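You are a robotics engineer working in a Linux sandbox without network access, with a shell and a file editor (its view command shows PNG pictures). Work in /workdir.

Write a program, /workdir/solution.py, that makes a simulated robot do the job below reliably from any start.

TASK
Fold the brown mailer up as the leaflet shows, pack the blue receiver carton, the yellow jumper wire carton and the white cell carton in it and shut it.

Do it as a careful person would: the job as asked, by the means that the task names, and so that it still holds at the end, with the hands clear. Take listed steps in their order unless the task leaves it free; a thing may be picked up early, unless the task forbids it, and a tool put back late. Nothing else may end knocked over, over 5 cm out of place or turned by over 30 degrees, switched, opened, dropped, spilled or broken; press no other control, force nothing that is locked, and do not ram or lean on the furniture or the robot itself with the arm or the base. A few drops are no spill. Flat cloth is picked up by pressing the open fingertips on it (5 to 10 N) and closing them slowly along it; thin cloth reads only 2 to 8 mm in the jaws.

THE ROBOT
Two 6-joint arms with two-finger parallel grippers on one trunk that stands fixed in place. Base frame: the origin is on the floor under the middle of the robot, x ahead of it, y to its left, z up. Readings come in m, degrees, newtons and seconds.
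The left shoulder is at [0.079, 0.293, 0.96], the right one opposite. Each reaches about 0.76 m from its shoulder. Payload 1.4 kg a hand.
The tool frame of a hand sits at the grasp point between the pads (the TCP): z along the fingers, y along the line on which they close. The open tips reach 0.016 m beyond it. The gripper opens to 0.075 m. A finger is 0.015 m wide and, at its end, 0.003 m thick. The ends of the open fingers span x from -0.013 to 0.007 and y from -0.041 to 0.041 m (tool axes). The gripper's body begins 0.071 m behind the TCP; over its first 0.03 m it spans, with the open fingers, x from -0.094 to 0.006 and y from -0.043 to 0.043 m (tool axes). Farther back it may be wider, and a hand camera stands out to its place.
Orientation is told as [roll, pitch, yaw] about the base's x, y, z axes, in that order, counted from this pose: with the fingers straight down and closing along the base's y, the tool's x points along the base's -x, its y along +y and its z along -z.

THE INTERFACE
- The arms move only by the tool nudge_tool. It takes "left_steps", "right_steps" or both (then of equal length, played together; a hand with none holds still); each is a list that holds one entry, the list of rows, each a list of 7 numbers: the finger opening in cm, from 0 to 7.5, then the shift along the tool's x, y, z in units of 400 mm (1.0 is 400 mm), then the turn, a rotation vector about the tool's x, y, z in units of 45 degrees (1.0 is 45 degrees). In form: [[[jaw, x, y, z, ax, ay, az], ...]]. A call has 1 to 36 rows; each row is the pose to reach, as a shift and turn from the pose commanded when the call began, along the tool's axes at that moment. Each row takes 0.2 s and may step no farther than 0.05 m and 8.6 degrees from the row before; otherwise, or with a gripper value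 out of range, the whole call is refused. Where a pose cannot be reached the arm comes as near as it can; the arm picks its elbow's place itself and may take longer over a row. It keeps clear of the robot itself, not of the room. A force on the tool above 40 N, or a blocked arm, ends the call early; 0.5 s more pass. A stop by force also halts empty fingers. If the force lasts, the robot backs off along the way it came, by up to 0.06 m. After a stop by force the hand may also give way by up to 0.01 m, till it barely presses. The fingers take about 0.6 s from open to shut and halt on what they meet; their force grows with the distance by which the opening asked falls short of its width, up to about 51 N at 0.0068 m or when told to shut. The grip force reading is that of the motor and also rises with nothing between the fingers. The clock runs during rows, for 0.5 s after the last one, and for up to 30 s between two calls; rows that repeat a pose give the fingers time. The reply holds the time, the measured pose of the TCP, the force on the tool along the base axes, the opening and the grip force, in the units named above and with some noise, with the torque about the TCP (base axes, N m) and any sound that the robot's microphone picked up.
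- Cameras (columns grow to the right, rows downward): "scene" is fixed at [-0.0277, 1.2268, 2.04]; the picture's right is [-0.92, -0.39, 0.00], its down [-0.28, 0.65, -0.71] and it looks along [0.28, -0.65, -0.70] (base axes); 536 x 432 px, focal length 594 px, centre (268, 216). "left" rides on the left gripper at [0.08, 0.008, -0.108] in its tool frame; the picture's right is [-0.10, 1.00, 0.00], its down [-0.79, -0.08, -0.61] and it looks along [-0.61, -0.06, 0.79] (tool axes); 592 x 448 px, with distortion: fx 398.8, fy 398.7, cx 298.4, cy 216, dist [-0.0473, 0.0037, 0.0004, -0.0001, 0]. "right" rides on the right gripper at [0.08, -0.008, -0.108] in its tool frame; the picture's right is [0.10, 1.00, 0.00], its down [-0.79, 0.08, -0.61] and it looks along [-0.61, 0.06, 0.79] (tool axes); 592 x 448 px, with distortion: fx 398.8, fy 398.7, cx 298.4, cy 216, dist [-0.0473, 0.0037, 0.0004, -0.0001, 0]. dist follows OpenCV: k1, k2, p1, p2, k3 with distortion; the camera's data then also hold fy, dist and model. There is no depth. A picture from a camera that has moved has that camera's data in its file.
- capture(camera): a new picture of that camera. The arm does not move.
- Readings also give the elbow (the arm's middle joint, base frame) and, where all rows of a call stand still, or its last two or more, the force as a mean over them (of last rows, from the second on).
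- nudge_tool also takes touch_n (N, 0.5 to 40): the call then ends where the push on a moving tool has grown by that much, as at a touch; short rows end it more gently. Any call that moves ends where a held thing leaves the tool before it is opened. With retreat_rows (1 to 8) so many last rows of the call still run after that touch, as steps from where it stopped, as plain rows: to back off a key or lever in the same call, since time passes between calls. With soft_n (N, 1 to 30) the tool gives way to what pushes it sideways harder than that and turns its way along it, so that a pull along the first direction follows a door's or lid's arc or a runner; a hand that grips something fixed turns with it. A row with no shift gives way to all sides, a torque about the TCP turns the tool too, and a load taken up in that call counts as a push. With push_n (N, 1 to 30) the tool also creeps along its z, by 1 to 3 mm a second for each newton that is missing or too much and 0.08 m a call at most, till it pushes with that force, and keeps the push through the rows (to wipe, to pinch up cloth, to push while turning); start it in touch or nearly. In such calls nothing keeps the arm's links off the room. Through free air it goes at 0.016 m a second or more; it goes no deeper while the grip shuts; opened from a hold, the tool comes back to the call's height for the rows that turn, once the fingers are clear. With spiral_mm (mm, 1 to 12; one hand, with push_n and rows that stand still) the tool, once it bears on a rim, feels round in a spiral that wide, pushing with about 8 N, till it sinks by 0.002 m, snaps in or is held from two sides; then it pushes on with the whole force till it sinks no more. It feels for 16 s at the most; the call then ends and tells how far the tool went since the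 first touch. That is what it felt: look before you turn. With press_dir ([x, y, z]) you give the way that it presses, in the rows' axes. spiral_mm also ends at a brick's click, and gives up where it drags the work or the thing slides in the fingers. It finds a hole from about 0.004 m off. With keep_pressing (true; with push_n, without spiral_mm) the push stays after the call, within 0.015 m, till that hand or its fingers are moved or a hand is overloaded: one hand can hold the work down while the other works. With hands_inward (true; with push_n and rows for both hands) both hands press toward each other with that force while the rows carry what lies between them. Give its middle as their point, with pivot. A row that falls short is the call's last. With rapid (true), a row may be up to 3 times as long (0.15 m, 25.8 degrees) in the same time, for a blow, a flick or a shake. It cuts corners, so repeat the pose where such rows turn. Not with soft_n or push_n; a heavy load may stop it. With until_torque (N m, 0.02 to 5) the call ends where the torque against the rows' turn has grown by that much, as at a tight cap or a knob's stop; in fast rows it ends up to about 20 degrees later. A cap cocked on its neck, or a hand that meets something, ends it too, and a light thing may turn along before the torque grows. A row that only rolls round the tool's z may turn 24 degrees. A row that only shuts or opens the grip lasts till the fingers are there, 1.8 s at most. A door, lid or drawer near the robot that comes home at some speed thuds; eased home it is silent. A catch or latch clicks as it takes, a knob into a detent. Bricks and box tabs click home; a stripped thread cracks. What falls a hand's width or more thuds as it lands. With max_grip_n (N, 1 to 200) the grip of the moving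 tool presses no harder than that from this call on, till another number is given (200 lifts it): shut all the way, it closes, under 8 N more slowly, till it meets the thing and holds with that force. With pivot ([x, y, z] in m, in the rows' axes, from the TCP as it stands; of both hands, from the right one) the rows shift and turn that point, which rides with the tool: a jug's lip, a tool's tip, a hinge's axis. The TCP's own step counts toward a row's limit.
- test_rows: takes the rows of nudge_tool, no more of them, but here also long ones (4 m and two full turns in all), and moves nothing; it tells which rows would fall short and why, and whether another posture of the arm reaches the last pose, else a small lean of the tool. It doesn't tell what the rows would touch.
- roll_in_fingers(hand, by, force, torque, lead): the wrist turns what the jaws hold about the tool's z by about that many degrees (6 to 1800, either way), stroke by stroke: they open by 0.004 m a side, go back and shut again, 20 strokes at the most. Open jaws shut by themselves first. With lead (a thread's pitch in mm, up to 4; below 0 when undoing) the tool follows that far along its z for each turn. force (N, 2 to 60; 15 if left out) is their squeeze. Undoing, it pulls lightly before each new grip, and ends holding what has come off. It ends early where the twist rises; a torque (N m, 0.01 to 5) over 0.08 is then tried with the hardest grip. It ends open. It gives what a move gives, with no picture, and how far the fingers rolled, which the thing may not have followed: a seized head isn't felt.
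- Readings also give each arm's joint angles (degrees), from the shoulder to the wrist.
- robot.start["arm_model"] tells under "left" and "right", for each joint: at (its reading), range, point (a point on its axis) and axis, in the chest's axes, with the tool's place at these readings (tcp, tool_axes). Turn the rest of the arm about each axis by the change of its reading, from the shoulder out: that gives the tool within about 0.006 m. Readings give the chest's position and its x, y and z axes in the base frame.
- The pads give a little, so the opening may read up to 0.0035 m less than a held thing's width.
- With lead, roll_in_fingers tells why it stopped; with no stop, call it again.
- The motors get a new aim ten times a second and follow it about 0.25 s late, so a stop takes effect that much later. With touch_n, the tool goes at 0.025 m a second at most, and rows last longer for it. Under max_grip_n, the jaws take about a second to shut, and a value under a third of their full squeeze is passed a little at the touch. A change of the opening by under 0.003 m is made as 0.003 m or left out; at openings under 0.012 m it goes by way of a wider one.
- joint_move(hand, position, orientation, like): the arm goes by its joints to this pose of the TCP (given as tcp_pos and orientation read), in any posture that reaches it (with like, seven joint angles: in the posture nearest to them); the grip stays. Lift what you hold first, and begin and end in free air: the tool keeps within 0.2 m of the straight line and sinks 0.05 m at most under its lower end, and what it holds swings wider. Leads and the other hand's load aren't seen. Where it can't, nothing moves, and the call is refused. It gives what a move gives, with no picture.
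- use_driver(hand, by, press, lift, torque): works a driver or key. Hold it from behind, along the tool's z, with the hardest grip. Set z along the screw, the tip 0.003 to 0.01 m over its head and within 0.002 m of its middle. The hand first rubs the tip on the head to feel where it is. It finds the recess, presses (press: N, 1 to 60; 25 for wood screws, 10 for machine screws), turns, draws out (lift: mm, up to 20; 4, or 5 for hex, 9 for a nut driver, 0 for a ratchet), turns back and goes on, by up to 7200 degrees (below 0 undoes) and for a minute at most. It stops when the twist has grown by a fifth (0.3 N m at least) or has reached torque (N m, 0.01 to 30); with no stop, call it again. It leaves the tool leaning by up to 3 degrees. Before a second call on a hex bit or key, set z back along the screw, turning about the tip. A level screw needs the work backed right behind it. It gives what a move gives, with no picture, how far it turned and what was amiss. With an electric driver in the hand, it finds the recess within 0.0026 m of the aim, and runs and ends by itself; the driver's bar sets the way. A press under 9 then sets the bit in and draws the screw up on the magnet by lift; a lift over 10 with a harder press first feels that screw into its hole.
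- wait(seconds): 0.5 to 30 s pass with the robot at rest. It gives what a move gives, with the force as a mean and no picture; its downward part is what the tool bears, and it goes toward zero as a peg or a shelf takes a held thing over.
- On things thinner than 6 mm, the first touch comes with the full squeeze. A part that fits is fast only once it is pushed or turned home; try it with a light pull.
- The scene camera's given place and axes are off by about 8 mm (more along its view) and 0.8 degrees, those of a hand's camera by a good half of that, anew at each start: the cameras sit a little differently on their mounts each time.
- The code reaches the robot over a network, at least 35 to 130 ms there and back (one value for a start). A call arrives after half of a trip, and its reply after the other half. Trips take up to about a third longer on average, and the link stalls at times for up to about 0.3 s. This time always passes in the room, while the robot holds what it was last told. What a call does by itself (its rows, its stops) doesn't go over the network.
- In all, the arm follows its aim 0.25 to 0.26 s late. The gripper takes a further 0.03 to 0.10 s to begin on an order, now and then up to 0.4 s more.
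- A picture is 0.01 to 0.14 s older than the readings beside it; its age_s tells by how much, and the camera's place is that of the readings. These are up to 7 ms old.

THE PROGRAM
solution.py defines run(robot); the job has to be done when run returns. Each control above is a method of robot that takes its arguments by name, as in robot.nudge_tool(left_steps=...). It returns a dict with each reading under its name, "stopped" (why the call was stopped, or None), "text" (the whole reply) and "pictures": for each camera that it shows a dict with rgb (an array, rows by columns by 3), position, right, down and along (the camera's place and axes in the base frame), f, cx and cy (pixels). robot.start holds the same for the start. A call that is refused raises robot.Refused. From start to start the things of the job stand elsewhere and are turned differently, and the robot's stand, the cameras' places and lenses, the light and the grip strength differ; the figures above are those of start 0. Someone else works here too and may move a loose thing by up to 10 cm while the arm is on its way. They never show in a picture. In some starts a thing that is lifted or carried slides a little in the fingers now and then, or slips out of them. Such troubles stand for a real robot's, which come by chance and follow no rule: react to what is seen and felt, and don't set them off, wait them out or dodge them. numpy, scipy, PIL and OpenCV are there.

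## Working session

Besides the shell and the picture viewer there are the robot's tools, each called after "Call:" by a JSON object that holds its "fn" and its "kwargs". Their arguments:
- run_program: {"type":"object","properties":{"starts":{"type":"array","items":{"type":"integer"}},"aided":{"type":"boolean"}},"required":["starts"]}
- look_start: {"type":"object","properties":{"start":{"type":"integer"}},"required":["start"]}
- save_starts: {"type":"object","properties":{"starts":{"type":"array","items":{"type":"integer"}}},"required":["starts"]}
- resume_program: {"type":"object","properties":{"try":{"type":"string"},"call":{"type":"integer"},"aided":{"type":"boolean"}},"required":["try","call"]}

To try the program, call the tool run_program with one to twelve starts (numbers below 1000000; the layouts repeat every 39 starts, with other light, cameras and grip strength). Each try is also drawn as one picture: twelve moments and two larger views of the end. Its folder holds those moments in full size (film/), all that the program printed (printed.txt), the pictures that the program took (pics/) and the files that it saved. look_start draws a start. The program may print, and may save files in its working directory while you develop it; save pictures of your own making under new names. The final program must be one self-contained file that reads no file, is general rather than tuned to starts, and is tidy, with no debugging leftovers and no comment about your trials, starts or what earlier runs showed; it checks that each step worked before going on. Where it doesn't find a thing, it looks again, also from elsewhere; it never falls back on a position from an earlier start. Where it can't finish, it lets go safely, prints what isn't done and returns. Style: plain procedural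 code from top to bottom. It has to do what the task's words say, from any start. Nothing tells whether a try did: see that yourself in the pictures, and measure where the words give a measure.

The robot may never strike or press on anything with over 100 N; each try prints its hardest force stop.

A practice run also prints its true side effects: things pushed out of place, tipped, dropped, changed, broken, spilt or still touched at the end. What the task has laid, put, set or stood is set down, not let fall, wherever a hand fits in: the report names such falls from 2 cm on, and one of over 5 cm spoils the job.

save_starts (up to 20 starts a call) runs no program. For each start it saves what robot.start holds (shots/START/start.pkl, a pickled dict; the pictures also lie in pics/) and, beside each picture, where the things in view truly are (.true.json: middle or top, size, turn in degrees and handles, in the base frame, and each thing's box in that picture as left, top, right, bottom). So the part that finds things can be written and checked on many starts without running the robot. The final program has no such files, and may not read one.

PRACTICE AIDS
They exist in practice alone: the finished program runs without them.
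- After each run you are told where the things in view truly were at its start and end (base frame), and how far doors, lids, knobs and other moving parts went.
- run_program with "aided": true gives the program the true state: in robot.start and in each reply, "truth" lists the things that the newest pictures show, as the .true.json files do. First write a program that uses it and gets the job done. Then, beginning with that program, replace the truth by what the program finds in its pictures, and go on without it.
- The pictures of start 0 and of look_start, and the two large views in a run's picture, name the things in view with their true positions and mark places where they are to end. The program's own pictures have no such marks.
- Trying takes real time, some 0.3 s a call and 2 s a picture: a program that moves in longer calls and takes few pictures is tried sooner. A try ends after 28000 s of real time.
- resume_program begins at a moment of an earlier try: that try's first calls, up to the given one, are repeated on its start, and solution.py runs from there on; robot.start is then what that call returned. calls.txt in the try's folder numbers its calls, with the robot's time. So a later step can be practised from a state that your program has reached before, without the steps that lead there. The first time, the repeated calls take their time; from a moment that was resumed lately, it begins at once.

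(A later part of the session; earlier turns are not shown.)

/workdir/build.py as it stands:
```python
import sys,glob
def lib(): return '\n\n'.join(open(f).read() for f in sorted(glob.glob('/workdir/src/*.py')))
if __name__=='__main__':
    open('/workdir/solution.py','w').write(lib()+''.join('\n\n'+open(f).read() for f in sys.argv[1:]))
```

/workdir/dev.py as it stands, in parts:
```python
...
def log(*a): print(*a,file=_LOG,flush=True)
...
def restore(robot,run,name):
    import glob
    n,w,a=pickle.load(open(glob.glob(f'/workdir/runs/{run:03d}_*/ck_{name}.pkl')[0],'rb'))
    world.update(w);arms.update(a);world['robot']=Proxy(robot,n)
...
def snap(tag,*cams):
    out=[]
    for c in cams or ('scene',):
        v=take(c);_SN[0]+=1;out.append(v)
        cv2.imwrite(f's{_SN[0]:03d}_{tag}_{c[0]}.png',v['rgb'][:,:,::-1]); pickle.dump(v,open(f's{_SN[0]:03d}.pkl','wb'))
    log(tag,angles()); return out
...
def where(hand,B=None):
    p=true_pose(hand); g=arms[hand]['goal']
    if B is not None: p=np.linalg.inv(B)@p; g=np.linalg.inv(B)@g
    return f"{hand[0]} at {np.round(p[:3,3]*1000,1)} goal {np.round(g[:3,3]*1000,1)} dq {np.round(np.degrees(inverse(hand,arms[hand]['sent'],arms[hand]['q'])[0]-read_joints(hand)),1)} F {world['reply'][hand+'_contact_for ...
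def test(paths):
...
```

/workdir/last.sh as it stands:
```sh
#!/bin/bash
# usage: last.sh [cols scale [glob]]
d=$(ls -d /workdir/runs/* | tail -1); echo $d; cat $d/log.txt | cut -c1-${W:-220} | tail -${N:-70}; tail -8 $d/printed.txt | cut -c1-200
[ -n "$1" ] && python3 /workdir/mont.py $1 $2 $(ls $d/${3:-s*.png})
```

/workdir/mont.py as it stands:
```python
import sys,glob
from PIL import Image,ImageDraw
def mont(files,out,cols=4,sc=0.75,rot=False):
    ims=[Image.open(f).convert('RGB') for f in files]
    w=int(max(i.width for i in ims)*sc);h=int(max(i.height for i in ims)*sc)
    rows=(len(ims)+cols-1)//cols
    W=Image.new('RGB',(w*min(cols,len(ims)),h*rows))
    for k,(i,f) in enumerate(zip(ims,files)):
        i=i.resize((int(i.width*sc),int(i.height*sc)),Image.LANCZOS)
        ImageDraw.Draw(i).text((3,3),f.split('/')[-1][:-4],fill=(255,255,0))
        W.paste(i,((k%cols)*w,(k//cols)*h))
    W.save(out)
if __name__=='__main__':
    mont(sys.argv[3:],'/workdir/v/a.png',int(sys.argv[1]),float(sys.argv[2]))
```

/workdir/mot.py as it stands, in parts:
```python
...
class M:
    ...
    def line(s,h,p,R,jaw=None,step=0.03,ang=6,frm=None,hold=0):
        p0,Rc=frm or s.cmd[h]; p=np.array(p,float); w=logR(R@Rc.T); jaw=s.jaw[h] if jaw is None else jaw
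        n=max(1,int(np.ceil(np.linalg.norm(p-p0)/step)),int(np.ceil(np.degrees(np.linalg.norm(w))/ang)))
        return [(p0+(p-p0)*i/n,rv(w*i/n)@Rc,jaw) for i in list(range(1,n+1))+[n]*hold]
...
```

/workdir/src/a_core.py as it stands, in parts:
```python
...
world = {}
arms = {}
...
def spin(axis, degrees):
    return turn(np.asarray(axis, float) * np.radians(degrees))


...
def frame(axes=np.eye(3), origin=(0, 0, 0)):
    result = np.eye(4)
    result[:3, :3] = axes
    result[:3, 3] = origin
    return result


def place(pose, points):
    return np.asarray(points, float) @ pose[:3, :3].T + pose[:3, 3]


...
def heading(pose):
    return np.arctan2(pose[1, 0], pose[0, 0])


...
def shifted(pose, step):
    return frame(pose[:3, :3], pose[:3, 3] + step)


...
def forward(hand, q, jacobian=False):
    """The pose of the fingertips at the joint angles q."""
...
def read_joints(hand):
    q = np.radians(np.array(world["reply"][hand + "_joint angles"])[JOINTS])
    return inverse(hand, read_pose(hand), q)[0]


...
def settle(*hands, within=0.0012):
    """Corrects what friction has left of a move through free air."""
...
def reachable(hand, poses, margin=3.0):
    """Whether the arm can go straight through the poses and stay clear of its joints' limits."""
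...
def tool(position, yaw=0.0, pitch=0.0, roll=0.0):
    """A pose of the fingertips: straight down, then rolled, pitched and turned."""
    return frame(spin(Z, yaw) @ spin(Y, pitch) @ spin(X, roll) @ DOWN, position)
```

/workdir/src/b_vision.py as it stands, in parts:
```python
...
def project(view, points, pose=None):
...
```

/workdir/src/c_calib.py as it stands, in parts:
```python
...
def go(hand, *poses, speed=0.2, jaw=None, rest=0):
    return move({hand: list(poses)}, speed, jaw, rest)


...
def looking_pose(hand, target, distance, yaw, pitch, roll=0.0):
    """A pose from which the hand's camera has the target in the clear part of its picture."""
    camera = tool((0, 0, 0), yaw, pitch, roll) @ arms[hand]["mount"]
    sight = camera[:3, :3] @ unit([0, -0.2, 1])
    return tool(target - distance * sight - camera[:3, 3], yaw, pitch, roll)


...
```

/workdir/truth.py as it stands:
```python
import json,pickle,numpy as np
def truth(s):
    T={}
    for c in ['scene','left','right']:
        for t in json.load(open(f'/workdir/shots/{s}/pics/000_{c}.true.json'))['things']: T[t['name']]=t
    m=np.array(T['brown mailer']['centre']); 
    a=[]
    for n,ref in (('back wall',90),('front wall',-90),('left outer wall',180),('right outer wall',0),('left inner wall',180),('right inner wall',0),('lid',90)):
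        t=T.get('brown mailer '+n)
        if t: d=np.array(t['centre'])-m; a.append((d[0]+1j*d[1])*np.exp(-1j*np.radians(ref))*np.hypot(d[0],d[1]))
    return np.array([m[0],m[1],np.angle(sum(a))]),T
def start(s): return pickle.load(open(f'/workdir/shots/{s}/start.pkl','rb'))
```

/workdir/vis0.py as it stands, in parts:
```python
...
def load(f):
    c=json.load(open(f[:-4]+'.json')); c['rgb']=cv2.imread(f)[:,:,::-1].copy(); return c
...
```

View /workdir/v/leaf.png

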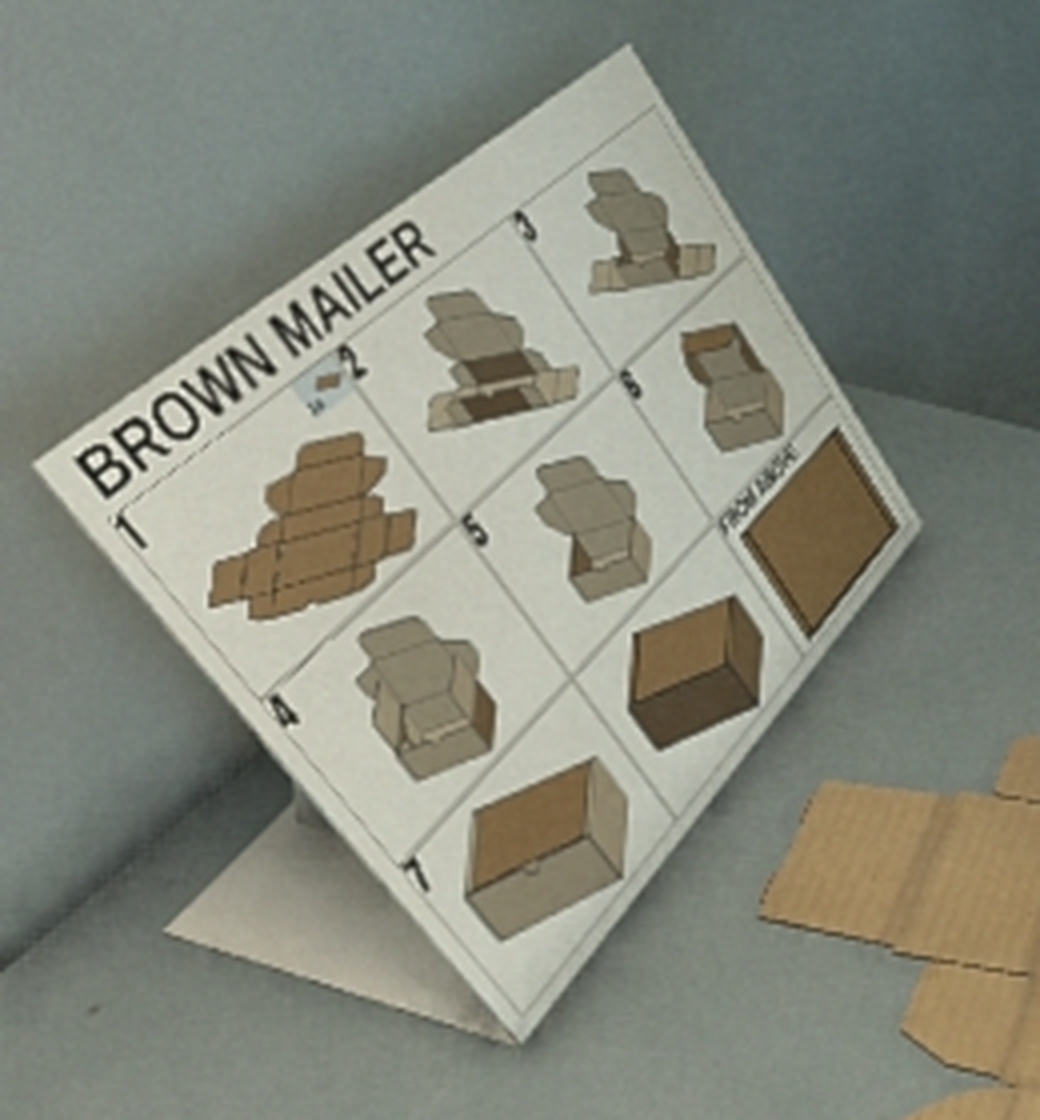

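```bash
cd /workdir; cat runs/013_start2/log.txt | cut -c1-200 | head -30; python3 - <<'E'
import json,glob
names=set()
for f in glob.glob('shots/*/pics/*.true.json'):
    for t in json.load(open(f))['things']: names.add(t['name'])
print(sorted(names))
for f in sorted(glob.glob('shots/*/pics/*.true.json'))[:40]:
    for t in json.load(open(f))['things']:
        if any(k in t['name'] for k in ('lid','wing','tuck')) and t['name'] in names:
            print(t); names.discard(t['name'])
E
```

```text
r at [147.6  31.9   1.5] goal [150.  30.   4.] dq [ 0.2  5.1  3.  -0.2 -0.5 -0.6] F [1.9, 0.7, 14.9]
every row is in reach
l at [-66.8 -94.2   6.6] goal [-65.  -88.1   6.5] dq [-0.5  1.6 -1.2 -2.8 -1.4 -1.2] F [-6.6, 2.6, 7.3]
l at [-63.4 -79.6   8.7] goal [-65.  -80.1   6.5] dq [-0.8  1.  -2.4 -5.7  1.2 -1.7] F [-8.3, 4.0, 3.2]
touch rwt=1 | [0.433, 0.118, 0.742] -93.0 t0
l at [-62.7 -73.2  13.6] goal [-65.  -79.8  12. ] dq [-0.4 -2.4 -2.2 -4.2  0.9 -1.4] F [-2.1, -0.6, -5.2]
a5 rwt=1 | [0.437, 0.119, 0.742] -94.0 t0
l at [-56.  -47.6  39.2] goal [-65.  -80.   24.7] dq [ 0.6 -1.6  0.8 -1.5  1.4  1. ] F [5.5, -1.5, -2.9]
a12 rwt=1 | [0.437, 0.119, 0.742] -94.0 t0
l at [-56.8 -57.3  51.9] goal [-65.  -80.1  39.2] dq [ 0.5 -1.7  0.9 -1.6  1.3  0.7] F [4.9, -2.9, -2.9]
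a20 rwt=1 | [0.437, 0.119, 0.742] -94.0 t0
l at [-58.5 -64.9  57.5] goal [-65.  -80.4  48.1] dq [ 0.6 -1.7  0.9 -1.7  1.4  0.5] F [4.5, -1.7, -1.6]
a25 rwt=1 | [0.437, 0.119, 0.742] -94.0 t0
l at [-58.8 -52.6  46.1] goal [-65.  -59.3  43.5] dq [-0.4  1.  -1.2  1.  -1.  -1. ] F [-4.5, 2.1, 1.5]
in rwt=1 | [0.437, 0.119, 0.742] -94.0 t0
l at [-66.6 -44.6  39.1] goal [-65.  -41.   40.8] dq [ 0.   1.3  0.4 -1.5  0.8  0.6] F [0.0, 1.0, 2.6]
fold rwt=1 | [0.437, 0.119, 0.742] -94.0 t0
rel rwt=1 | [0.437, 0.119, 0.742] -94.0 t0
rel5 rwt=1 | [0.437, 0.119, 0.742] -94.0 t0
l at [-63.8 -17.4  40.8] goal [-65.  -18.5  40. ] dq [-0.3  1.3 -1.   1.2 -1.1 -0.8] F [-6.1, 3.2, 0.9]
fold rwt=1 | [0.437, 0.119, 0.742] -94.0 t0
rel rwt=1 | [0.437, 0.119, 0.742] -94.0 t0
rel5 rwt=1 | [0.437, 0.119, 0.742] -94.0 t0
l at [-65.1   6.9  41. ] goal [-65.    7.5  40. ] dq [-0.1  1.7 -1.7  1.5 -0.9 -0.8] F [-7.3, 1.6, 0.6]
fold rwt=1 | [0.437, 0.119, 0.742] -94.0 t0
rel rwt=1 | [0.437, 0.119, 0.742] -94.0 t0
rel5 rwt=1 | [0.437, 0.119, 0.742] -94.0 t0
l at [-64.   24.2  24. ] goal [-65.   25.5  25. ] dq [-0.4  1.2  0.8 -1.5 -1.1 -0.9] F [-0.5, -0.6, 1.9]
fold rwt=1 | [0.437, 0.119, 0.742] -94.0 t0
rel rwt=1 | [0.437, 0.119, 0.742] -94.0 t0
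['blue receiver carton', 'brown mailer', 'brown mailer back wall', 'brown mailer front wall', 'brown mailer inside', 'brown mailer left back ear', 'brown mailer left front ear', 'brown mailer left inner wall', 'brown mailer left lid wing', 'brown mailer left outer wall', 'brown mailer left wall top', 'brown mailer lid', 'brown mailer right back ear', 'brown mailer right front ear', 'brown mailer right inner wall', 'brown mailer right lid wing', 'brown mailer right outer wall', 'brown mailer right wall top', 'brown mailer tuck flap', 'steel parts dish', 'white cell carton', 'wing nut', 'yellow jumper wire carton']
{'name': 'brown mailer lid', 'centre': [0.508, 0.221, 0.741], 'moves': 'turns', 'axis': [0.3, -0.95, 0.0], 'pivot': [0.458, 0.205, 0.741], 'now': -0.0, 'shut_open': [90.0, 0.0], 'box': [254, 119, 437, 255]}
{'name': 'brown mailer right lid wing', 'centre': [0.46, -0.036, 0.741], 'handles': [[0.444, -0.055, 0.741]], 'moves': 'turns', 'axis': [-0.43, 0.9, 0.0], 'pivot': [0.48, -0.024, 0.741], 'now': 0.0, 'shut_open': [90.0, 0.0], 'box': [111, 184, 182, 233]}
{'name': 'brown mailer tuck flap', 'centre': [0.587, -0.064, 0.741], 'handles': [[0.596, -0.082, 0.741]], 'moves': 'turns', 'axis': [-0.9, -0.43, 0.0], 'pivot': [0.575, -0.038, 0.741], 'now': -0.0, 'shut_open': [90.0, 0.0], 'box': [109, 238, 138, 267]}
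{'name': 'brown mailer left lid wing', 'centre': [0.389, 0.289, 0.741], 'handles': [[0.369, 0.304, 0.741]], 'moves': 'turns', 'axis': [0.21, 0.98, 0.0], 'pivot': [0.411, 0.283, 0.741], 'now': 0.0, 'shut_open': [90.0, 0.0], 'box': [422, 92, 521, 153]}
{'name': 'wing nut', 'centre': [0.18, -0.602, 0.784], 'size': [0.038, 0.012, 0.019], 'yaw': 180.0, 'tilt': 0, 'foot_top_z': [0.774, 0.793]}
```

```bash
cd /workdir; sed -n '/^def run/,$p' runs/012_start2/solution.py; cut -c1-160 runs/012_start2/log.txt | head -24; python3 -c "import mujoco" ; nproc; free -g | head -2
```

```text
def run(robot):
    restore(robot,7,'cal'); B=world['box']; H=np.degrees(heading(B))+90; V=lambda *v: B[:3,:3]@np.array(v,float)
    hp=lambda z: tool(place(B,(0.075,0.0,z)),60,-20)
    go('right',hp(0.06),hp(0.015),jaw=0.0,rest=2); go('right',hp(0.005),(hp(0.004),-12*Z),speed=0.04,rest=2); log(where('right',B))
    def L(x,z,roll=-10):
        p=tool(place(B,(x,0,z)),H,0,roll); return shifted(p,-p[:3,1]*0.0375)
    go('left',L(-0.232,0.06),L(-0.232,0.01),jaw=0.075,rest=2); settle('left'); go('left',L(-0.230,0.001),(L(-0.228,0.0),-1*Z),speed=0.03,rest=1); log(where('left',B))
    go('left',(L(-0.220,0.0),-1*Z),(L(-0.220,0.0),V(5,0,0)),speed=0.03,rest=1); log(where('left',B)); snap('touch','left')
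    def arc(a,r,f):
        c,s=np.cos(np.radians(a)),np.sin(np.radians(a)); return (L(-0.091-r*c,r*s),V(f*c,0,-f*s))
    for a in (3,6,10,20,30,45):
        go('left',arc(a,0.129,5),speed=0.03,rest=1); log(where('left',B)); snap(f'a{a}','left')
    go('left',L(-0.25,0.10),speed=0.05,rest=4); snap('rel','scene')
r at [71.7  1.7  3.3] goal [75.  0.  4.] dq [ 0.2  5.   2.7  1.6 -0.2 -0.7] F [2.2, 1.8, 14.1]
l at [-194.    -1.5    7.9] goal [-191.1    0.     6.5] dq [ 0.7  2.   0.5 -1.6 -1.   1. ] F [-1.3, 1.3, 6.6]
l at [-182.1    0.6    9.3] goal [-183.1    0.     6.5] dq [ 1.7  0.1  0.8 -0.5 -5.7  1.5] F [5.3, 6.3, 4.3]
touch  | [0.432, 0.118, 0.741] -93.0 t0
l at [-180.6   -0.5   12.6] goal [-182.9    0.    13.3] dq [ 1.7 -1.8 -0.9  2.2 -5.4  1.5] F [-1.2, 5.2, -4.7]
a3  | [0.432, 0.118, 0.741] -93.0 t0
l at [-179.9   -0.4   19. ] goal [-182.4   -0.    20. ] dq [ 1.6 -1.9 -0.8  1.8 -5.3  1.4] F [1.0, 5.1, -3.9]
a6 liw=1 low=2 lwt=1 | [0.432, 0.118, 0.741] -93.0 t0
l at [-179.1   -0.4   27.7] goal [-181.1    0.    28.9] dq [ 1.7 -1.8 -0.9  1.8 -5.2  1.5] F [-0.1, 5.3, -4.4]
a10 liw=4 low=4 lwt=4 | [0.432, 0.118, 0.741] -93.0 t0
l at [-173.9   -0.7   46.3] goal [-175.3    0.    50.6] dq [ 1.6 -2.  -0.9  1.8 -4.9  2. ] F [-1.3, 4.7, -3.3]
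a20 liw=9 low=7 lwt=10 | [0.432, 0.118, 0.741] -93.0 t0
l at [-144.7   -2.7   67.6] goal [-165.8    0.    71. ] dq [ 0.2 -2.  -1.1  1.2 -1.2  0.9] F [0.0, 0.1, -3.4]
a30  | [0.432, 0.118, 0.741] -93.0 t0
l at [-127.5   -1.4   91.1] goal [-145.3    0.    97.7] dq [ 0.4 -1.9 -1.4  1.6 -0.2  0.8] F [-0.6, -0.3, -3.6]
a45  | [0.432, 0.118, 0.741] -93.0 t0
rel  | [0.432, 0.118, 0.741] -93.0 t0
2
               total        used        free      shared  buff/cache   available
Mem:               3           0           3           0           0           3
```

```bash
cd /workdir; cat > e.py <<'E'
def run(robot):
    restore(robot,7,'cal'); B=world['box']; H=np.degrees(heading(B))+90; V=lambda *v: B[:3,:3]@np.array(v,float)
    hp=lambda z: tool(place(B,(0.03,0.045,z)),85,-15,-12)
    go('right',hp(0.06),hp(0.015),jaw=0.0,rest=2); go('right',hp(0.005),(hp(0.004),-18*Z),speed=0.04,rest=2); log(where('right',B))
    def L(y,z,lean=5,x=-0.03):
        p=tool(place(B,(x,y,z)),H-90,0,lean); return shifted(p,p[:3,1]*0.0375)
    log(test({'left':[L(-0.128,0.06),L(-0.128,0.0),L(-0.10,0.03,35),L(-0.05,0.04,10),L(0,0.03,0)]}))
    go('left',L(-0.128,0.06),L(-0.128,0.01),jaw=0.075,rest=2); settle('left'); go('left',L(-0.127,0.001),(L(-0.125,0.0),-4*Z),speed=0.03,rest=1); log(where('left',B))
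    go('left',(L(-0.117,0.0),-4*Z+V(0,4,0)),(L(-0.117,0.0),-4*Z+V(0,8,0)),speed=0.03,rest=2); log(where('left',B)); snap('touch','left')
    go('left',(L(-0.117,0.0),V(0,6,0)),speed=0.03,rest=2); log(where('left',B)); snap('touch','left')
    def arc(a,r,f,lean):
        c,s=np.cos(np.radians(a)),np.sin(np.radians(a)); return (L(-0.054-r*c,r*s,lean),V(0,f*c,-f*s))
    for a,lean in ((5,5),(12,5),(20,5),(30,5),(40,5),(50,5),(60,5)):
        go('left',arc(a,0.063,6,lean),speed=0.03,rest=1); log(where('left',B)); snap(f'a{a}','left')
    go('left',L(-0.14,0.06),speed=0.05,rest=3); snap('rel','left','scene')
E
python3 build.py dev.py e.py
```

```text
(no output)
```

Call:
{"fn": "resume_program", "kwargs": {"try": "007_start2", "call": 28, "aided": true}}

```text
start 2: the program ran to its end; ended at 75 s after 30 calls; force stops 0; side effects: spares box is still touched; picture: runs/014_start2/film.png
truly, at the start (base frame, m): brown mailer middle [0.432, 0.118, 0.741], turned -93.0 degrees; blue receiver carton middle [0.301, -0.089, 0.748], turned 82.0 degrees; brown mailer inside top [0.436, 0.118, 0.743], turned -93.0 degrees; yellow jumper wire carton middle [0.376, -0.183, 0.748], turned 23.0 degrees; white cell carton middle [0.542, -0.108, 0.749], turned 130.0 degrees; brown mailer front wall middle [0.347, 0.122, 0.741], turned to 0.0 degrees (shut 90.0, open 0.0); brown mailer right inner wall middle [0.423, -0.073, 0.741], turned to 0.0 degrees (shut 90.0, open 0.0); brown mailer left front ear middle [0.354, 0.233, 0.741], turned to -0.0 degrees (shut 90.0, open 0.0); brown mailer right front ear middle [0.343, 0.011, 0.741], turned to -0.0 degrees (shut 90.0, open 0.0); brown mailer right wall top middle [0.424, -0.039, 0.741], turned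 to 0.0 degrees (shut 90.0, open 0.0); brown mailer left outer wall middle [0.438, 0.24, 0.741], turned to -0.0 degrees (shut 90.0, open 0.0); brown mailer right outer wall middle [0.426, -0.004, 0.741], turned to -0.0 degrees (shut 90.0, open 0.0); brown mailer left wall top middle [0.44, 0.275, 0.741], turned to 0.0 degrees (shut 90.0, open 0.0); brown mailer back wall middle [0.518, 0.114, 0.741], turned to -0.0 degrees (shut 90.0, open 0.0); brown mailer left inner wall middle [0.442, 0.309, 0.741], turned to 0.0 degrees (shut 90.0, open 0.0); brown mailer right back ear middle [0.511, 0.003, 0.741], turned to 0.0 degrees (shut 90.0, open 0.0)
truly, at the end (base frame, m): brown mailer middle [0.432, 0.118, 0.741], turned -93.0 degrees; blue receiver carton middle [0.301, -0.089, 0.748], turned 82.0 degrees; brown mailer inside top [0.436, 0.118, 0.743], turned -93.0 degrees; yellow jumper wire carton middle [0.376, -0.183, 0.748], turned 23.0 degrees; white cell carton middle [0.542, -0.108, 0.749], turned 130.0 degrees; brown mailer back wall middle [0.518, 0.114, 0.741], turned to 0.0 degrees (shut 90.0, open 0.0); brown mailer right back ear middle [0.511, 0.003, 0.742], turned to 0.0 degrees (shut 90.0, open 0.0); brown mailer right outer wall middle [0.426, -0.004, 0.742], turned to 0.0 degrees (shut 90.0, open 0.0); brown mailer lid middle [0.602, 0.109, 0.742], turned to -0.0 degrees (shut 90.0, open 0.0); brown mailer right wall top middle [0.424, -0.039, 0.742], turned to -0.0 degrees (shut 90.0, open 0.0); brown mailer front wall middle [0.347, 0.122, 0.742], turned to -0.0 degrees (shut 90.0, open 0.0); brown mailer right lid wing middle [0.597, 0.007, 0.741], turned to 0.0 degrees (shut 90.0, open 0.0); brown mailer left back ear middle [0.522, 0.225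, 0.742], turned to 0.0 degrees (shut 90.0, open 0.0); brown mailer right front ear middle [0.343, 0.011, 0.742], turned to -0.0 degrees (shut 90.0, open 0.0); brown mailer left outer wall middle [0.438, 0.24, 0.742], turned to 0.0 degrees (shut 90.0, open 0.0); brown mailer right inner wall middle [0.423, -0.073, 0.742], turned to -0.0 degrees (shut 90.0, open 0.0)
truly, parts that move: brown mailer front wall turns from 90 (shut) to 0 (open) degrees: 0 at the start, 0 to 0 on the way, -0 at the end; brown mailer right inner wall turns from 90 (shut) to 0 (open) degrees: 0 at the start, 0 to 0 on the way, -0 at the end; brown mailer left front ear turns from 90 (shut) to 0 (open) degrees: -0 at the start, -0 to -0 on the way, -0 at the end; brown mailer right front ear turns from 90 (shut) to 0 (open) degrees: -0 at the start, -0 to -0 on the way, -0 at the end; brown mailer right wall top turns from 90 (shut) to 0 (open) degrees: 0 at the start, 0 to 0 on the way, -0 at the end; brown mailer left outer wall turns from 90 (shut) to 0 (open) degrees: -0 at the start, -0 to -0 on the way, 0 at the end; brown mailer right outer wall turns from 90 (shut) to 0 (open) degrees: -0 at the start, -0 to -0 on the way, 0 at the end; brown mailer left wall top turns from 90 (shut) to 0 (open) degrees: 0 at the start, 0 to 0 on the way, 0 at the end
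```

```bash
cd /workdir; ./last.sh 4 0.6
```

```text
/workdir/runs/014_start2
r at [28.3 43.4  1.2] goal [30. 45.  4.] dq [ 0.1  7.8  4.2  3.6 -3.1  0.2] F [0.0, 0.1, 20.2]
left hand would fall short: row 1, 2, 3, 4, 5 (row 1: the arm would meet the other arm; short by 0.063 m and 18.0 degrees; no clear posture reaches the last pose from here)
  ! 32  left hand out of reach, approached as far as the arm can: row 12 (row 12: the arm would meet the other arm; short by 0.016 m and 5.0 degrees) / the left forearm leant on something, up to 5 N
  ! 33  left hand out of reach, approached as far as the arm can: row 1 (row 1: the arm would meet the other arm; short by 0.034 m and 7.0 degrees) / the left forearm leant on something, up to 5 N
  ! 34  left hand out of reach, approached as far as the arm can: row 1 (row 1: the arm would meet the other arm; short by 0.036 m and 7.0 degrees) / the left forearm leant on something, up to 5 N
  ! 35  left hand out of reach, approached as far as the arm can: row 1 (row 1: the arm would meet the other arm; short by 0.034 m and 7.0 degrees) / the left forearm leant on something, up to 5 N
  ! 36  left hand out of reach, approached as far as the arm can: row 1 (row 1: the arm would meet the other arm; short by 0.028 m and 7.0 degrees) / the left forearm leant on something, up to 5 N
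  ! 37  left hand out of reach, approached as far as the arm can: row 8 (row 8: joint 4 at its end (1 is at the shoulder); short by 0.023 m and 5.0 degrees) / the left forearm leant on something, up to 5 N
l at [-216.5 -162.2  265. ] goal [-30.  -87.6   3.3] dq [ 42.5  32.9  25.6 -65.4   2.3 -33.3] F [0.3, 0.3, -3.1]
l at [-262.5 -147.   283.1] goal [-30.  -79.6   3.3] dq [ 46.   31.9  26.9 -70.4   0.1 -31.8] F [-3.9, -1.4, -2.8]
touch  | [0.432, 0.118, 0.741] -93.0 t0
l at [-262.7 -143.2  286.2] goal [-30.  -79.6   3.3] dq [ 46.1  30.9  28.2 -68.    0.2 -31.4] F [-4.2, -1.0, -4.2]
touch  | [0.432, 0.118, 0.741] -93.0 t0
  ! 42  left hand out of reach, approached as far as the arm can: row 1 (row 1: joint 4 at its end (1 is at the shoulder); short by 0.006 m and 0.0 degrees)
l at [-265.6 -133.8  302. ] goal [-30.  -79.4   8.8] dq [ 46.1  26.5  32.4 -68.1  -0.1 -31.5] F [-4.5, -1.0, -4.6]
a5  | [0.432, 0.118, 0.741] -93.0 t0
  ! 44  left hand out of reach, approached as far as the arm can: row 2 (row 2: joint 4 at its end (1 is at the shoulder); short by 0.006 m and 1.0 degrees)
l at [-265.2 -135.1  302.4] goal [-30.  -78.3  16.4] dq [ 46.   25.6  32.1 -66.8  -0.5 -31.6] F [-4.3, -0.2, -4.9]
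a12  | [0.432, 0.118, 0.741] -93.0 t0
  ! 46  left hand out of reach, approached as far as the arm can: row 2 (row 2: joint 4 at its end (1 is at the shoulder); short by 0.006 m and 1.0 degrees)
l at [-265.7 -135.1  302.6] goal [-30.  -75.8  24.8] dq [ 45.9  24.8  31.3 -64.5  -0.9 -31.5] F [-2.9, -1.6, -3.2]
a20  | [0.432, 0.118, 0.741] -93.0 t0
  ! 48  left hand out of reach, approached as far as the arm can: row 1 (row 1: joint 4 at its end (1 is at the shoulder); short by 0.004 m and 1.0 degrees)
l at [-266.  -135.1  302.6] goal [-30.  -71.2  34.8] dq [ 45.6  24.3  29.9 -61.5  -1.7 -31.6] F [-2.7, -1.8, -4.0]
a30  | [0.432, 0.118, 0.741] -93.0 t0
  ! 50  left hand out of reach, approached as far as the arm can: row 2 (row 2: joint 4 at its end (1 is at the shoulder); short by 0.005 m and 1.0 degrees)
l at [-267.4 -135.7  302.8] goal [-30.  -64.9  43.8] dq [ 45.4  24.2  28.2 -58.4  -2.7 -32. ] F [-2.3, -1.0, -3.2]
a40  | [0.432, 0.118, 0.741] -93.0 t0
l at [-269.9 -136.8  302.4] goal [-30.  -57.1  51.5] dq [ 45.7  25.5  26.1 -55.3  -3.3 -31.7] F [-1.5, -1.0, -0.9]
a50  | [0.432, 0.118, 0.741] -93.0 t0
l at [-266.  -140.2  295.7] goal [-30.  -48.1  57.8] dq [ 46.3  28.5  22.5 -52.2  -1.4 -30.9] F [0.6, -0.9, 2.2]
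a60  | [0.432, 0.118, 0.741] -93.0 t0
  ! 56  left hand out of reach, approached as far as the arm can: row 1 (row 1: joint 4 at its end (1 is at the shoulder); short by 0.009 m and 2.0 degrees)
rel  | [0.432, 0.118, 0.741] -93.0 t0
```

View /workdir/v/a.png

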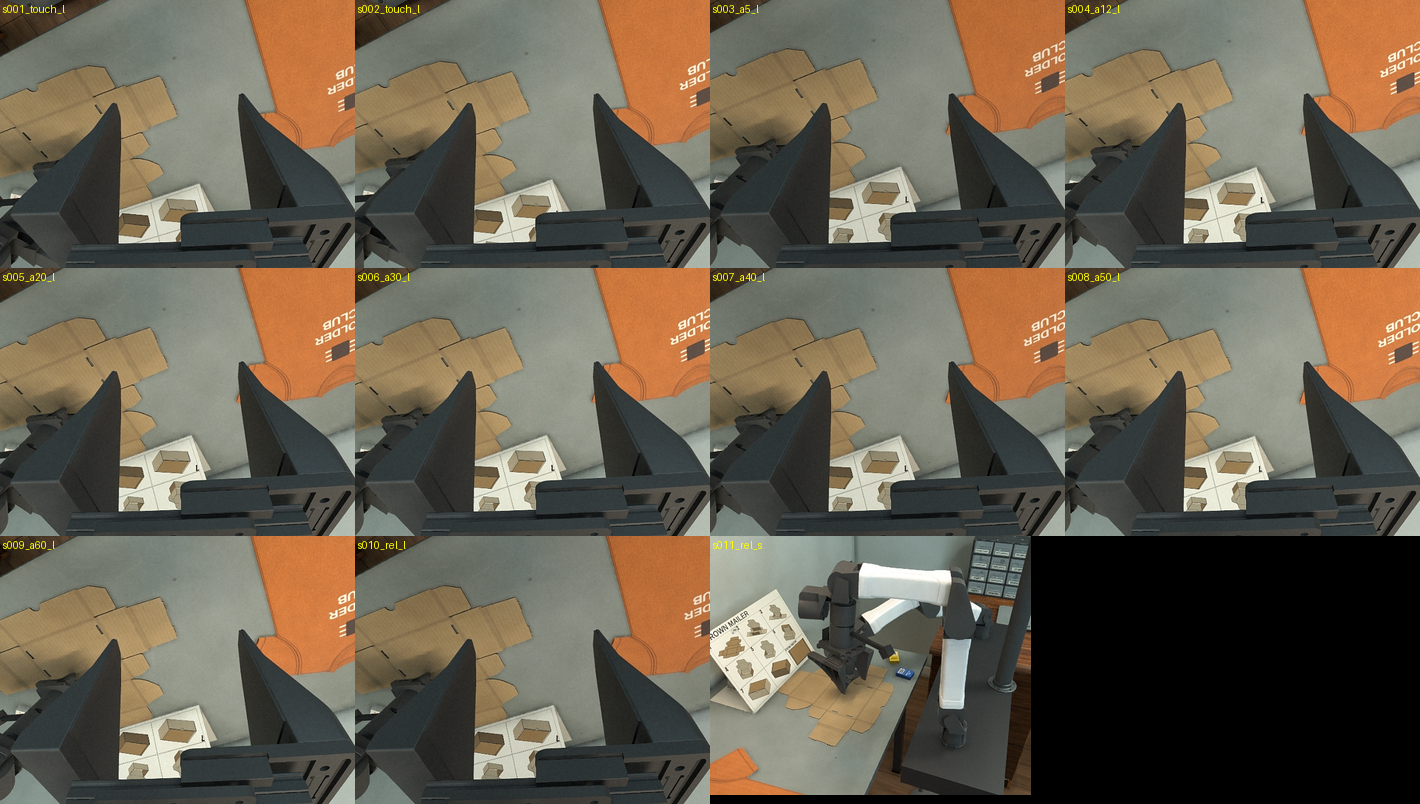

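```bash
cd /workdir; cat > e.py <<'E'
def run(robot):
    restore(robot,7,'cal')
    T=np.array([0.36,-0.12,0.80])
    lp=looking_pose('left',T+[0,0,0.13],0.42,-90,-42)
    log(lp,reachable('left',[lp]))
    go('left',lp,jaw=0.075,rest=3)
    for i,(yaw,jaw) in enumerate(((0,0.075),(90,0.075),(90,0.0),(150,0.0),(-60,0.0),(45,0.0))):
        p=tool(T,yaw); p=shifted(p,p[:3,0]*0.044)
        go('right',p,jaw=jaw,rest=4)
        v=snap(f'g{i}','left')[0]; v['other']=read_joints('right')+arms['right']['offset']; v['ojaw']=jaw
        pickle.dump(v,open(f'g{i}.pkl','wb'))
    snap('s','scene')
E
python3 build.py dev.py e.py
```

```text
(no output)
```

Call:
{"fn": "resume_program", "kwargs": {"try": "007_start2", "call": 28}}

```text
start 2: the program ran to its end; ended at 72 s after 15 calls; force stops 0; side effects: none; picture: runs/015_start2/film.png
truly, at the start (base frame, m): brown mailer middle [0.432, 0.118, 0.741], turned -93.0 degrees; blue receiver carton middle [0.301, -0.089, 0.748], turned 82.0 degrees; brown mailer inside top [0.436, 0.118, 0.743], turned -93.0 degrees; yellow jumper wire carton middle [0.376, -0.183, 0.748], turned 23.0 degrees; white cell carton middle [0.542, -0.108, 0.749], turned 130.0 degrees; brown mailer front wall middle [0.347, 0.122, 0.741], turned to 0.0 degrees (shut 90.0, open 0.0); brown mailer right inner wall middle [0.423, -0.073, 0.741], turned to 0.0 degrees (shut 90.0, open 0.0); brown mailer left front ear middle [0.354, 0.233, 0.741], turned to -0.0 degrees (shut 90.0, open 0.0); brown mailer right front ear middle [0.343, 0.011, 0.741], turned to -0.0 degrees (shut 90.0, open 0.0); brown mailer right wall top middle [0.424, -0.039, 0.741], turned to 0.0 degrees (shut 90.0, open 0.0); brown mailer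 left outer wall middle [0.438, 0.24, 0.741], turned to -0.0 degrees (shut 90.0, open 0.0); brown mailer right outer wall middle [0.426, -0.004, 0.741], turned to -0.0 degrees (shut 90.0, open 0.0); brown mailer left wall top middle [0.44, 0.275, 0.741], turned to 0.0 degrees (shut 90.0, open 0.0); brown mailer back wall middle [0.518, 0.114, 0.741], turned to -0.0 degrees (shut 90.0, open 0.0); brown mailer left inner wall middle [0.442, 0.309, 0.741], turned to 0.0 degrees (shut 90.0, open 0.0); brown mailer right back ear middle [0.511, 0.003, 0.741], turned to 0.0 degrees (shut 90.0, open 0.0)
truly, at the end (base frame, m): brown mailer middle [0.432, 0.118, 0.741], turned -93.0 degrees; blue receiver carton middle [0.301, -0.089, 0.748], turned 82.0 degrees; brown mailer inside top [0.436, 0.118, 0.743], turned -93.0 degrees; yellow jumper wire carton middle [0.442, -0.192, 0.748], turned 30.0 degrees; white cell carton middle [0.542, -0.108, 0.749], turned 130.0 degrees; brown mailer right front ear middle [0.343, 0.011, 0.741], turned to -0.0 degrees (shut 90.0, open 0.0); brown mailer right inner wall middle [0.423, -0.073, 0.741], turned to 0.0 degrees (shut 90.0, open 0.0); brown mailer right wall top middle [0.424, -0.039, 0.741], turned to 0.0 degrees (shut 90.0, open 0.0); brown mailer right outer wall middle [0.426, -0.004, 0.741], turned to -0.0 degrees (shut 90.0, open 0.0); brown mailer right back ear middle [0.511, 0.003, 0.741], turned to 0.0 degrees (shut 90.0, open 0.0); brown mailer front wall middle [0.347, 0.122, 0.741], turned to 0.0 degrees (shut 90.0, open 0.0); brown mailer back wall middle [0.518, 0.114, 0.741], turned to -0.0 degrees (shut 90.0, open 0.0); brown mailer right lid wing middle [0.596, 0.007, 0.741], turned to 0.0 degrees (shut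 90.0, open 0.0); brown mailer left front ear middle [0.354, 0.233, 0.741], turned to -0.0 degrees (shut 90.0, open 0.0); brown mailer left outer wall middle [0.438, 0.24, 0.741], turned to -0.0 degrees (shut 90.0, open 0.0); brown mailer lid middle [0.601, 0.109, 0.741], turned to -0.0 degrees (shut 90.0, open 0.0)
truly, parts that move: brown mailer front wall turns from 90 (shut) to 0 (open) degrees: 0 at the start, 0 to 0 on the way, 0 at the end; brown mailer right inner wall turns from 90 (shut) to 0 (open) degrees: 0 at the start, 0 to 0 on the way, 0 at the end; brown mailer left front ear turns from 90 (shut) to 0 (open) degrees: -0 at the start, -0 to -0 on the way, -0 at the end; brown mailer right front ear turns from 90 (shut) to 0 (open) degrees: -0 at the start, -0 to -0 on the way, -0 at the end; brown mailer right wall top turns from 90 (shut) to 0 (open) degrees: 0 at the start, 0 to 0 on the way, 0 at the end; brown mailer left outer wall turns from 90 (shut) to 0 (open) degrees: -0 at the start, -0 to -0 on the way, -0 at the end; brown mailer right outer wall turns from 90 (shut) to 0 (open) degrees: -0 at the start, -0 to -0 on the way, -0 at the end; brown mailer left wall top turns from 90 (shut) to 0 (open) degrees: 0 at the start, 0 to 0 on the way, 0 at the end
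```

```bash
cd /workdir; ./last.sh 3 0.8 's*_g*.png'; cat off.py
```

```text
/workdir/runs/015_start2
[[-0.      1.      0.      0.3707]
 [ 0.7431  0.     -0.6691  0.1284]
 [-0.6691  0.     -0.7431  1.0443]
 [ 0.      0.      0.      1.    ]] True
g0 
g1 
g2 
g3 
  ! 38  right hand out of reach, approached as far as the arm can: row 22 (row 22: the arm would meet the robot's body; short by 0.001 m and 4.0 degrees)
g4 
  ! 41  right hand out of reach, approached as far as the arm can: row 1 (row 1: the arm would meet the robot's body; short by 0.005 m and 2.0 degrees)
g5 
s 
import build,types
exec(build.lib())
from truth import truth,start
np.set_printoptions(precision=2,suppress=True,linewidth=200)
def begin(s):
    d=start(s); world.clear(); arms.clear(); set_up(types.SimpleNamespace(start=d)); return {n:view_of(n,d['pictures'][n]) for n in d['pictures']}
```

View /workdir/v/a.png

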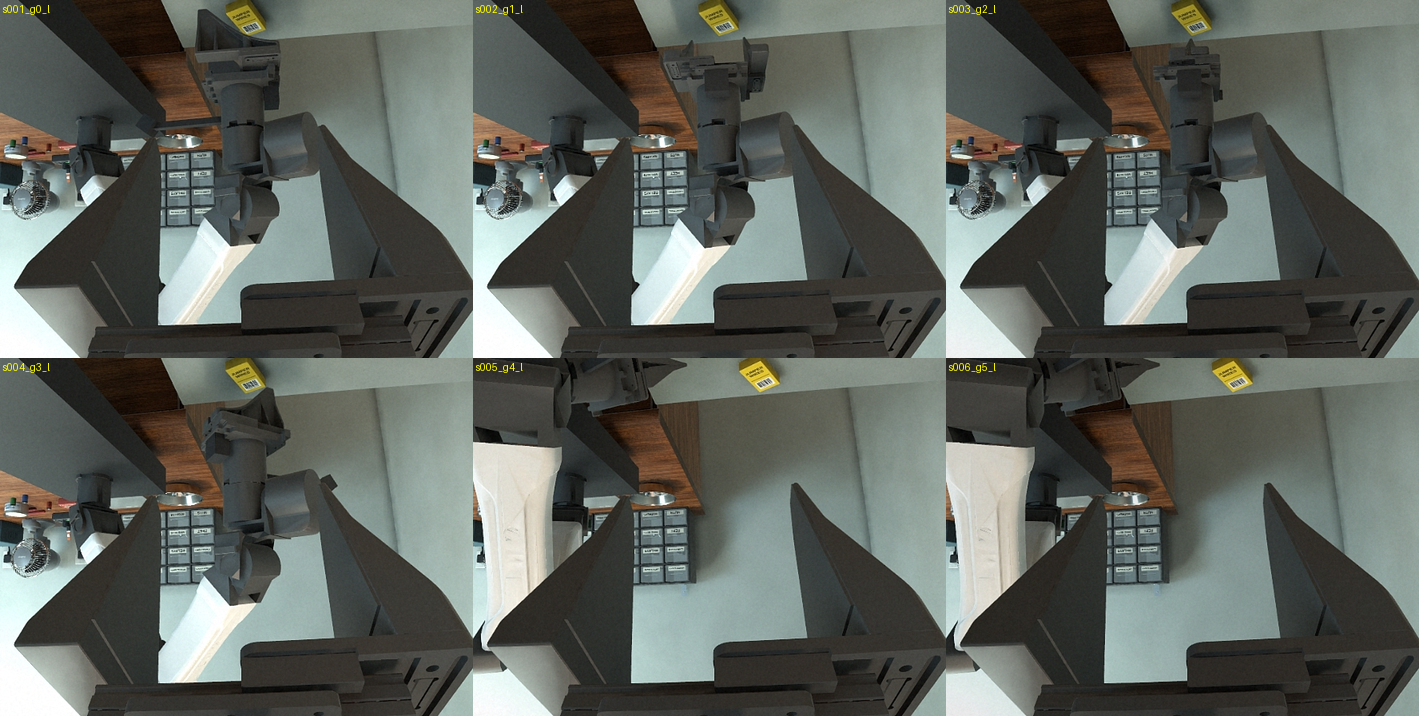

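```bash
cd /workdir; cat > gview.py <<'E'
from off import *
import pickle
n,w,a=pickle.load(open('runs/007_start2/ck_cal.pkl','rb')); arms.update(a)
out=[]
for i,ax in ((0,0),(1,1),(2,1)):
    v=pickle.load(open(f'runs/015_start2/g{i}.pkl','rb')); P=forward('right',v['other'])
    s=0.0005; us=np.arange(-0.14,0.12,s) if ax==0 else np.arange(-0.10,0.12,s); zs=np.arange(-0.34,0.02,s)
    U,Zz=np.meshgrid(us,zs); pts=np.stack([U,0*U,Zz],-1) if ax==0 else np.stack([0*U-0.044,U,Zz],-1)
    px=project(v,place(P,pts)).astype(np.float32)
    im=cv2.remap(v['rgb'],px[...,0],px[...,1],cv2.INTER_CUBIC); im=(255*(im/255.)**0.55).astype(np.uint8)[:,:,::-1].copy()
    for u in np.arange(-0.14,0.13,0.02):
        c=int((u-us[0])/s); cv2.line(im,(c,0),(c,len(zs)),(0,160,255),1) if 0<=c<len(us) else 0; cv2.putText(im,'%d'%round(u*1000),(c+1,12),0,0.35,(0,0,255))
    for z in np.arange(-0.34,0.02,0.02):
        r=int((z-zs[0])/s); cv2.line(im,(0,r),(len(us),r),(0,160,255),1); cv2.putText(im,'%d'%round(z*1000),(1,r-2),0,0.35,(0,0,255))
    out.append(im); print(place(np.linalg.inv(P),v['pose'][:3,3]))
cv2.imwrite('v/a.png',np.hstack(out))
print(arms['right']['point'],arms['right']['axis'],arms['right']['home'],np.degrees(arms['right']['at']),np.degrees(arms['right']['range']))
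E
python3 gview.py
```

```text
[-0.06  0.39 -0.28]
[-0.43 -0.02 -0.28]
[-0.43 -0.02 -0.28]
[[ 0.06 -0.3   0.92]
 [ 0.08 -0.29  0.96]
 [ 0.16 -0.26  1.21]
 [ 0.4  -0.17  1.19]
 [ 0.44 -0.15  1.12]
 [ 0.4  -0.17  1.08]] [[ 0.    0.    1.  ]
 [-0.36  0.93  0.  ]
 [-0.36  0.93  0.  ]
 [-0.36  0.93  0.  ]
 [-0.93 -0.36 -0.01]
 [ 0.    0.02 -1.  ]] [[-1.   -0.01  0.    0.36]
 [-0.01  1.    0.02 -0.17]
 [-0.    0.02 -1.    0.93]
 [ 0.    0.    0.    1.  ]] [21.09 20.51 87.07 71.88 89.09 20.28] [[-148.  173.]
 [ -88.  118.]
 [   2.  175.]
 [ -88.   88.]
 [   2.  178.]
 [-118.  118.]]
```

View /workdir/v/a.png

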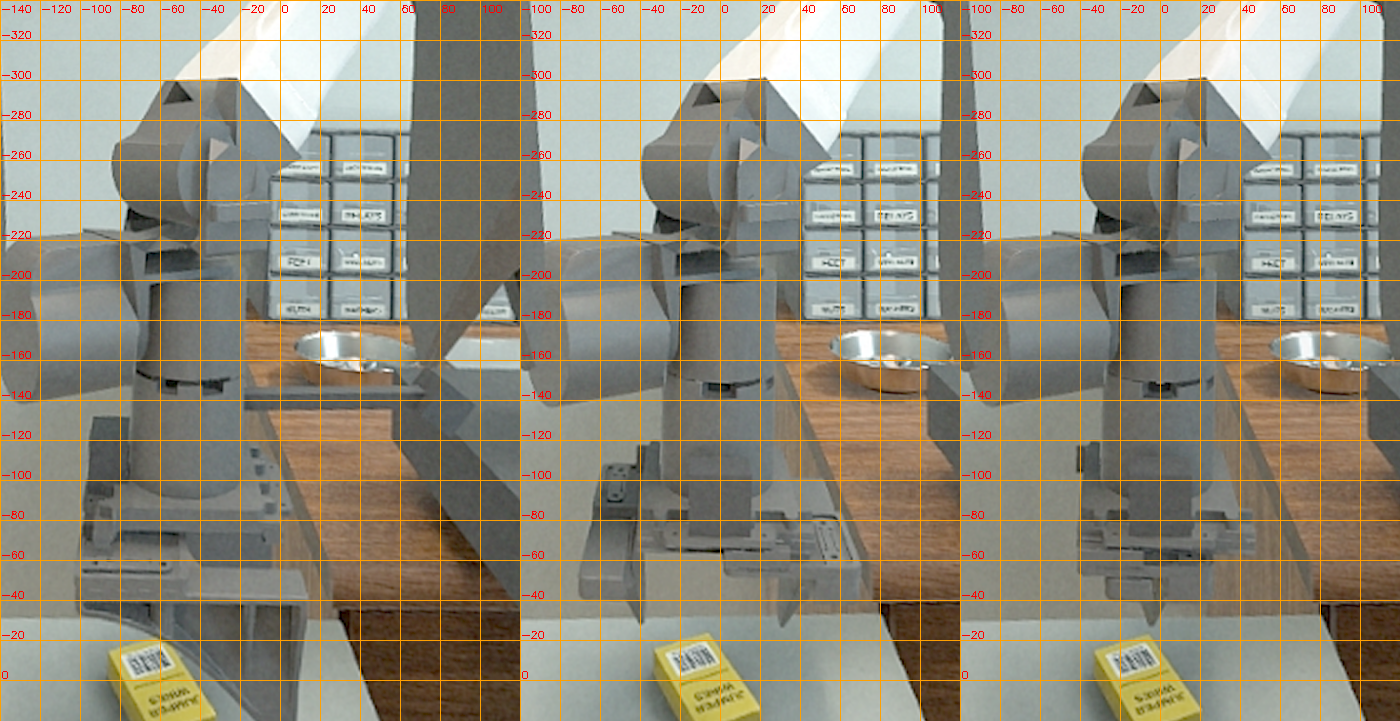

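```bash
cd /workdir; cat > e.py <<'E'
def run(robot):
    restore(robot,7,'cal')
    T=np.array([0.46,0.02,0.86])
    base=tool(T,38,-90)
    mid=place(base,(0,0,-0.05))
    lp=looking_pose('left',mid+[0,0,0.0],0.30,-20,-25)
    log(lp,reachable('left',[lp]))
    go('left',lp,jaw=0.075,rest=3)
    def about(a): return base@frame(origin=(0.0,0,0))@frame(spin(Z,a))@frame(origin=(0.044,0,0))
    go('right',tool((0.36,-0.15,0.90),38,-45),shifted(about(0),0.03*Z))
    for i,(a,jaw) in enumerate(((90,0.075),(90,0.0),(45,0.0),(10,0.0),(10,0.075),(-45,0.075),(-90,0.075))):
        go('right',shifted(about(a),Z*0.03*np.cos(np.radians(a))),jaw=jaw,rest=4)
        v=snap(f'g{i}','left')[0]; v['other']=read_joints('right')+arms['right']['offset']; v['ojaw']=jaw
        pickle.dump(v,open(f'g{i}.pkl','wb'))
    snap('s','scene')
E
python3 build.py dev.py e.py
```

```text
(no output)
```

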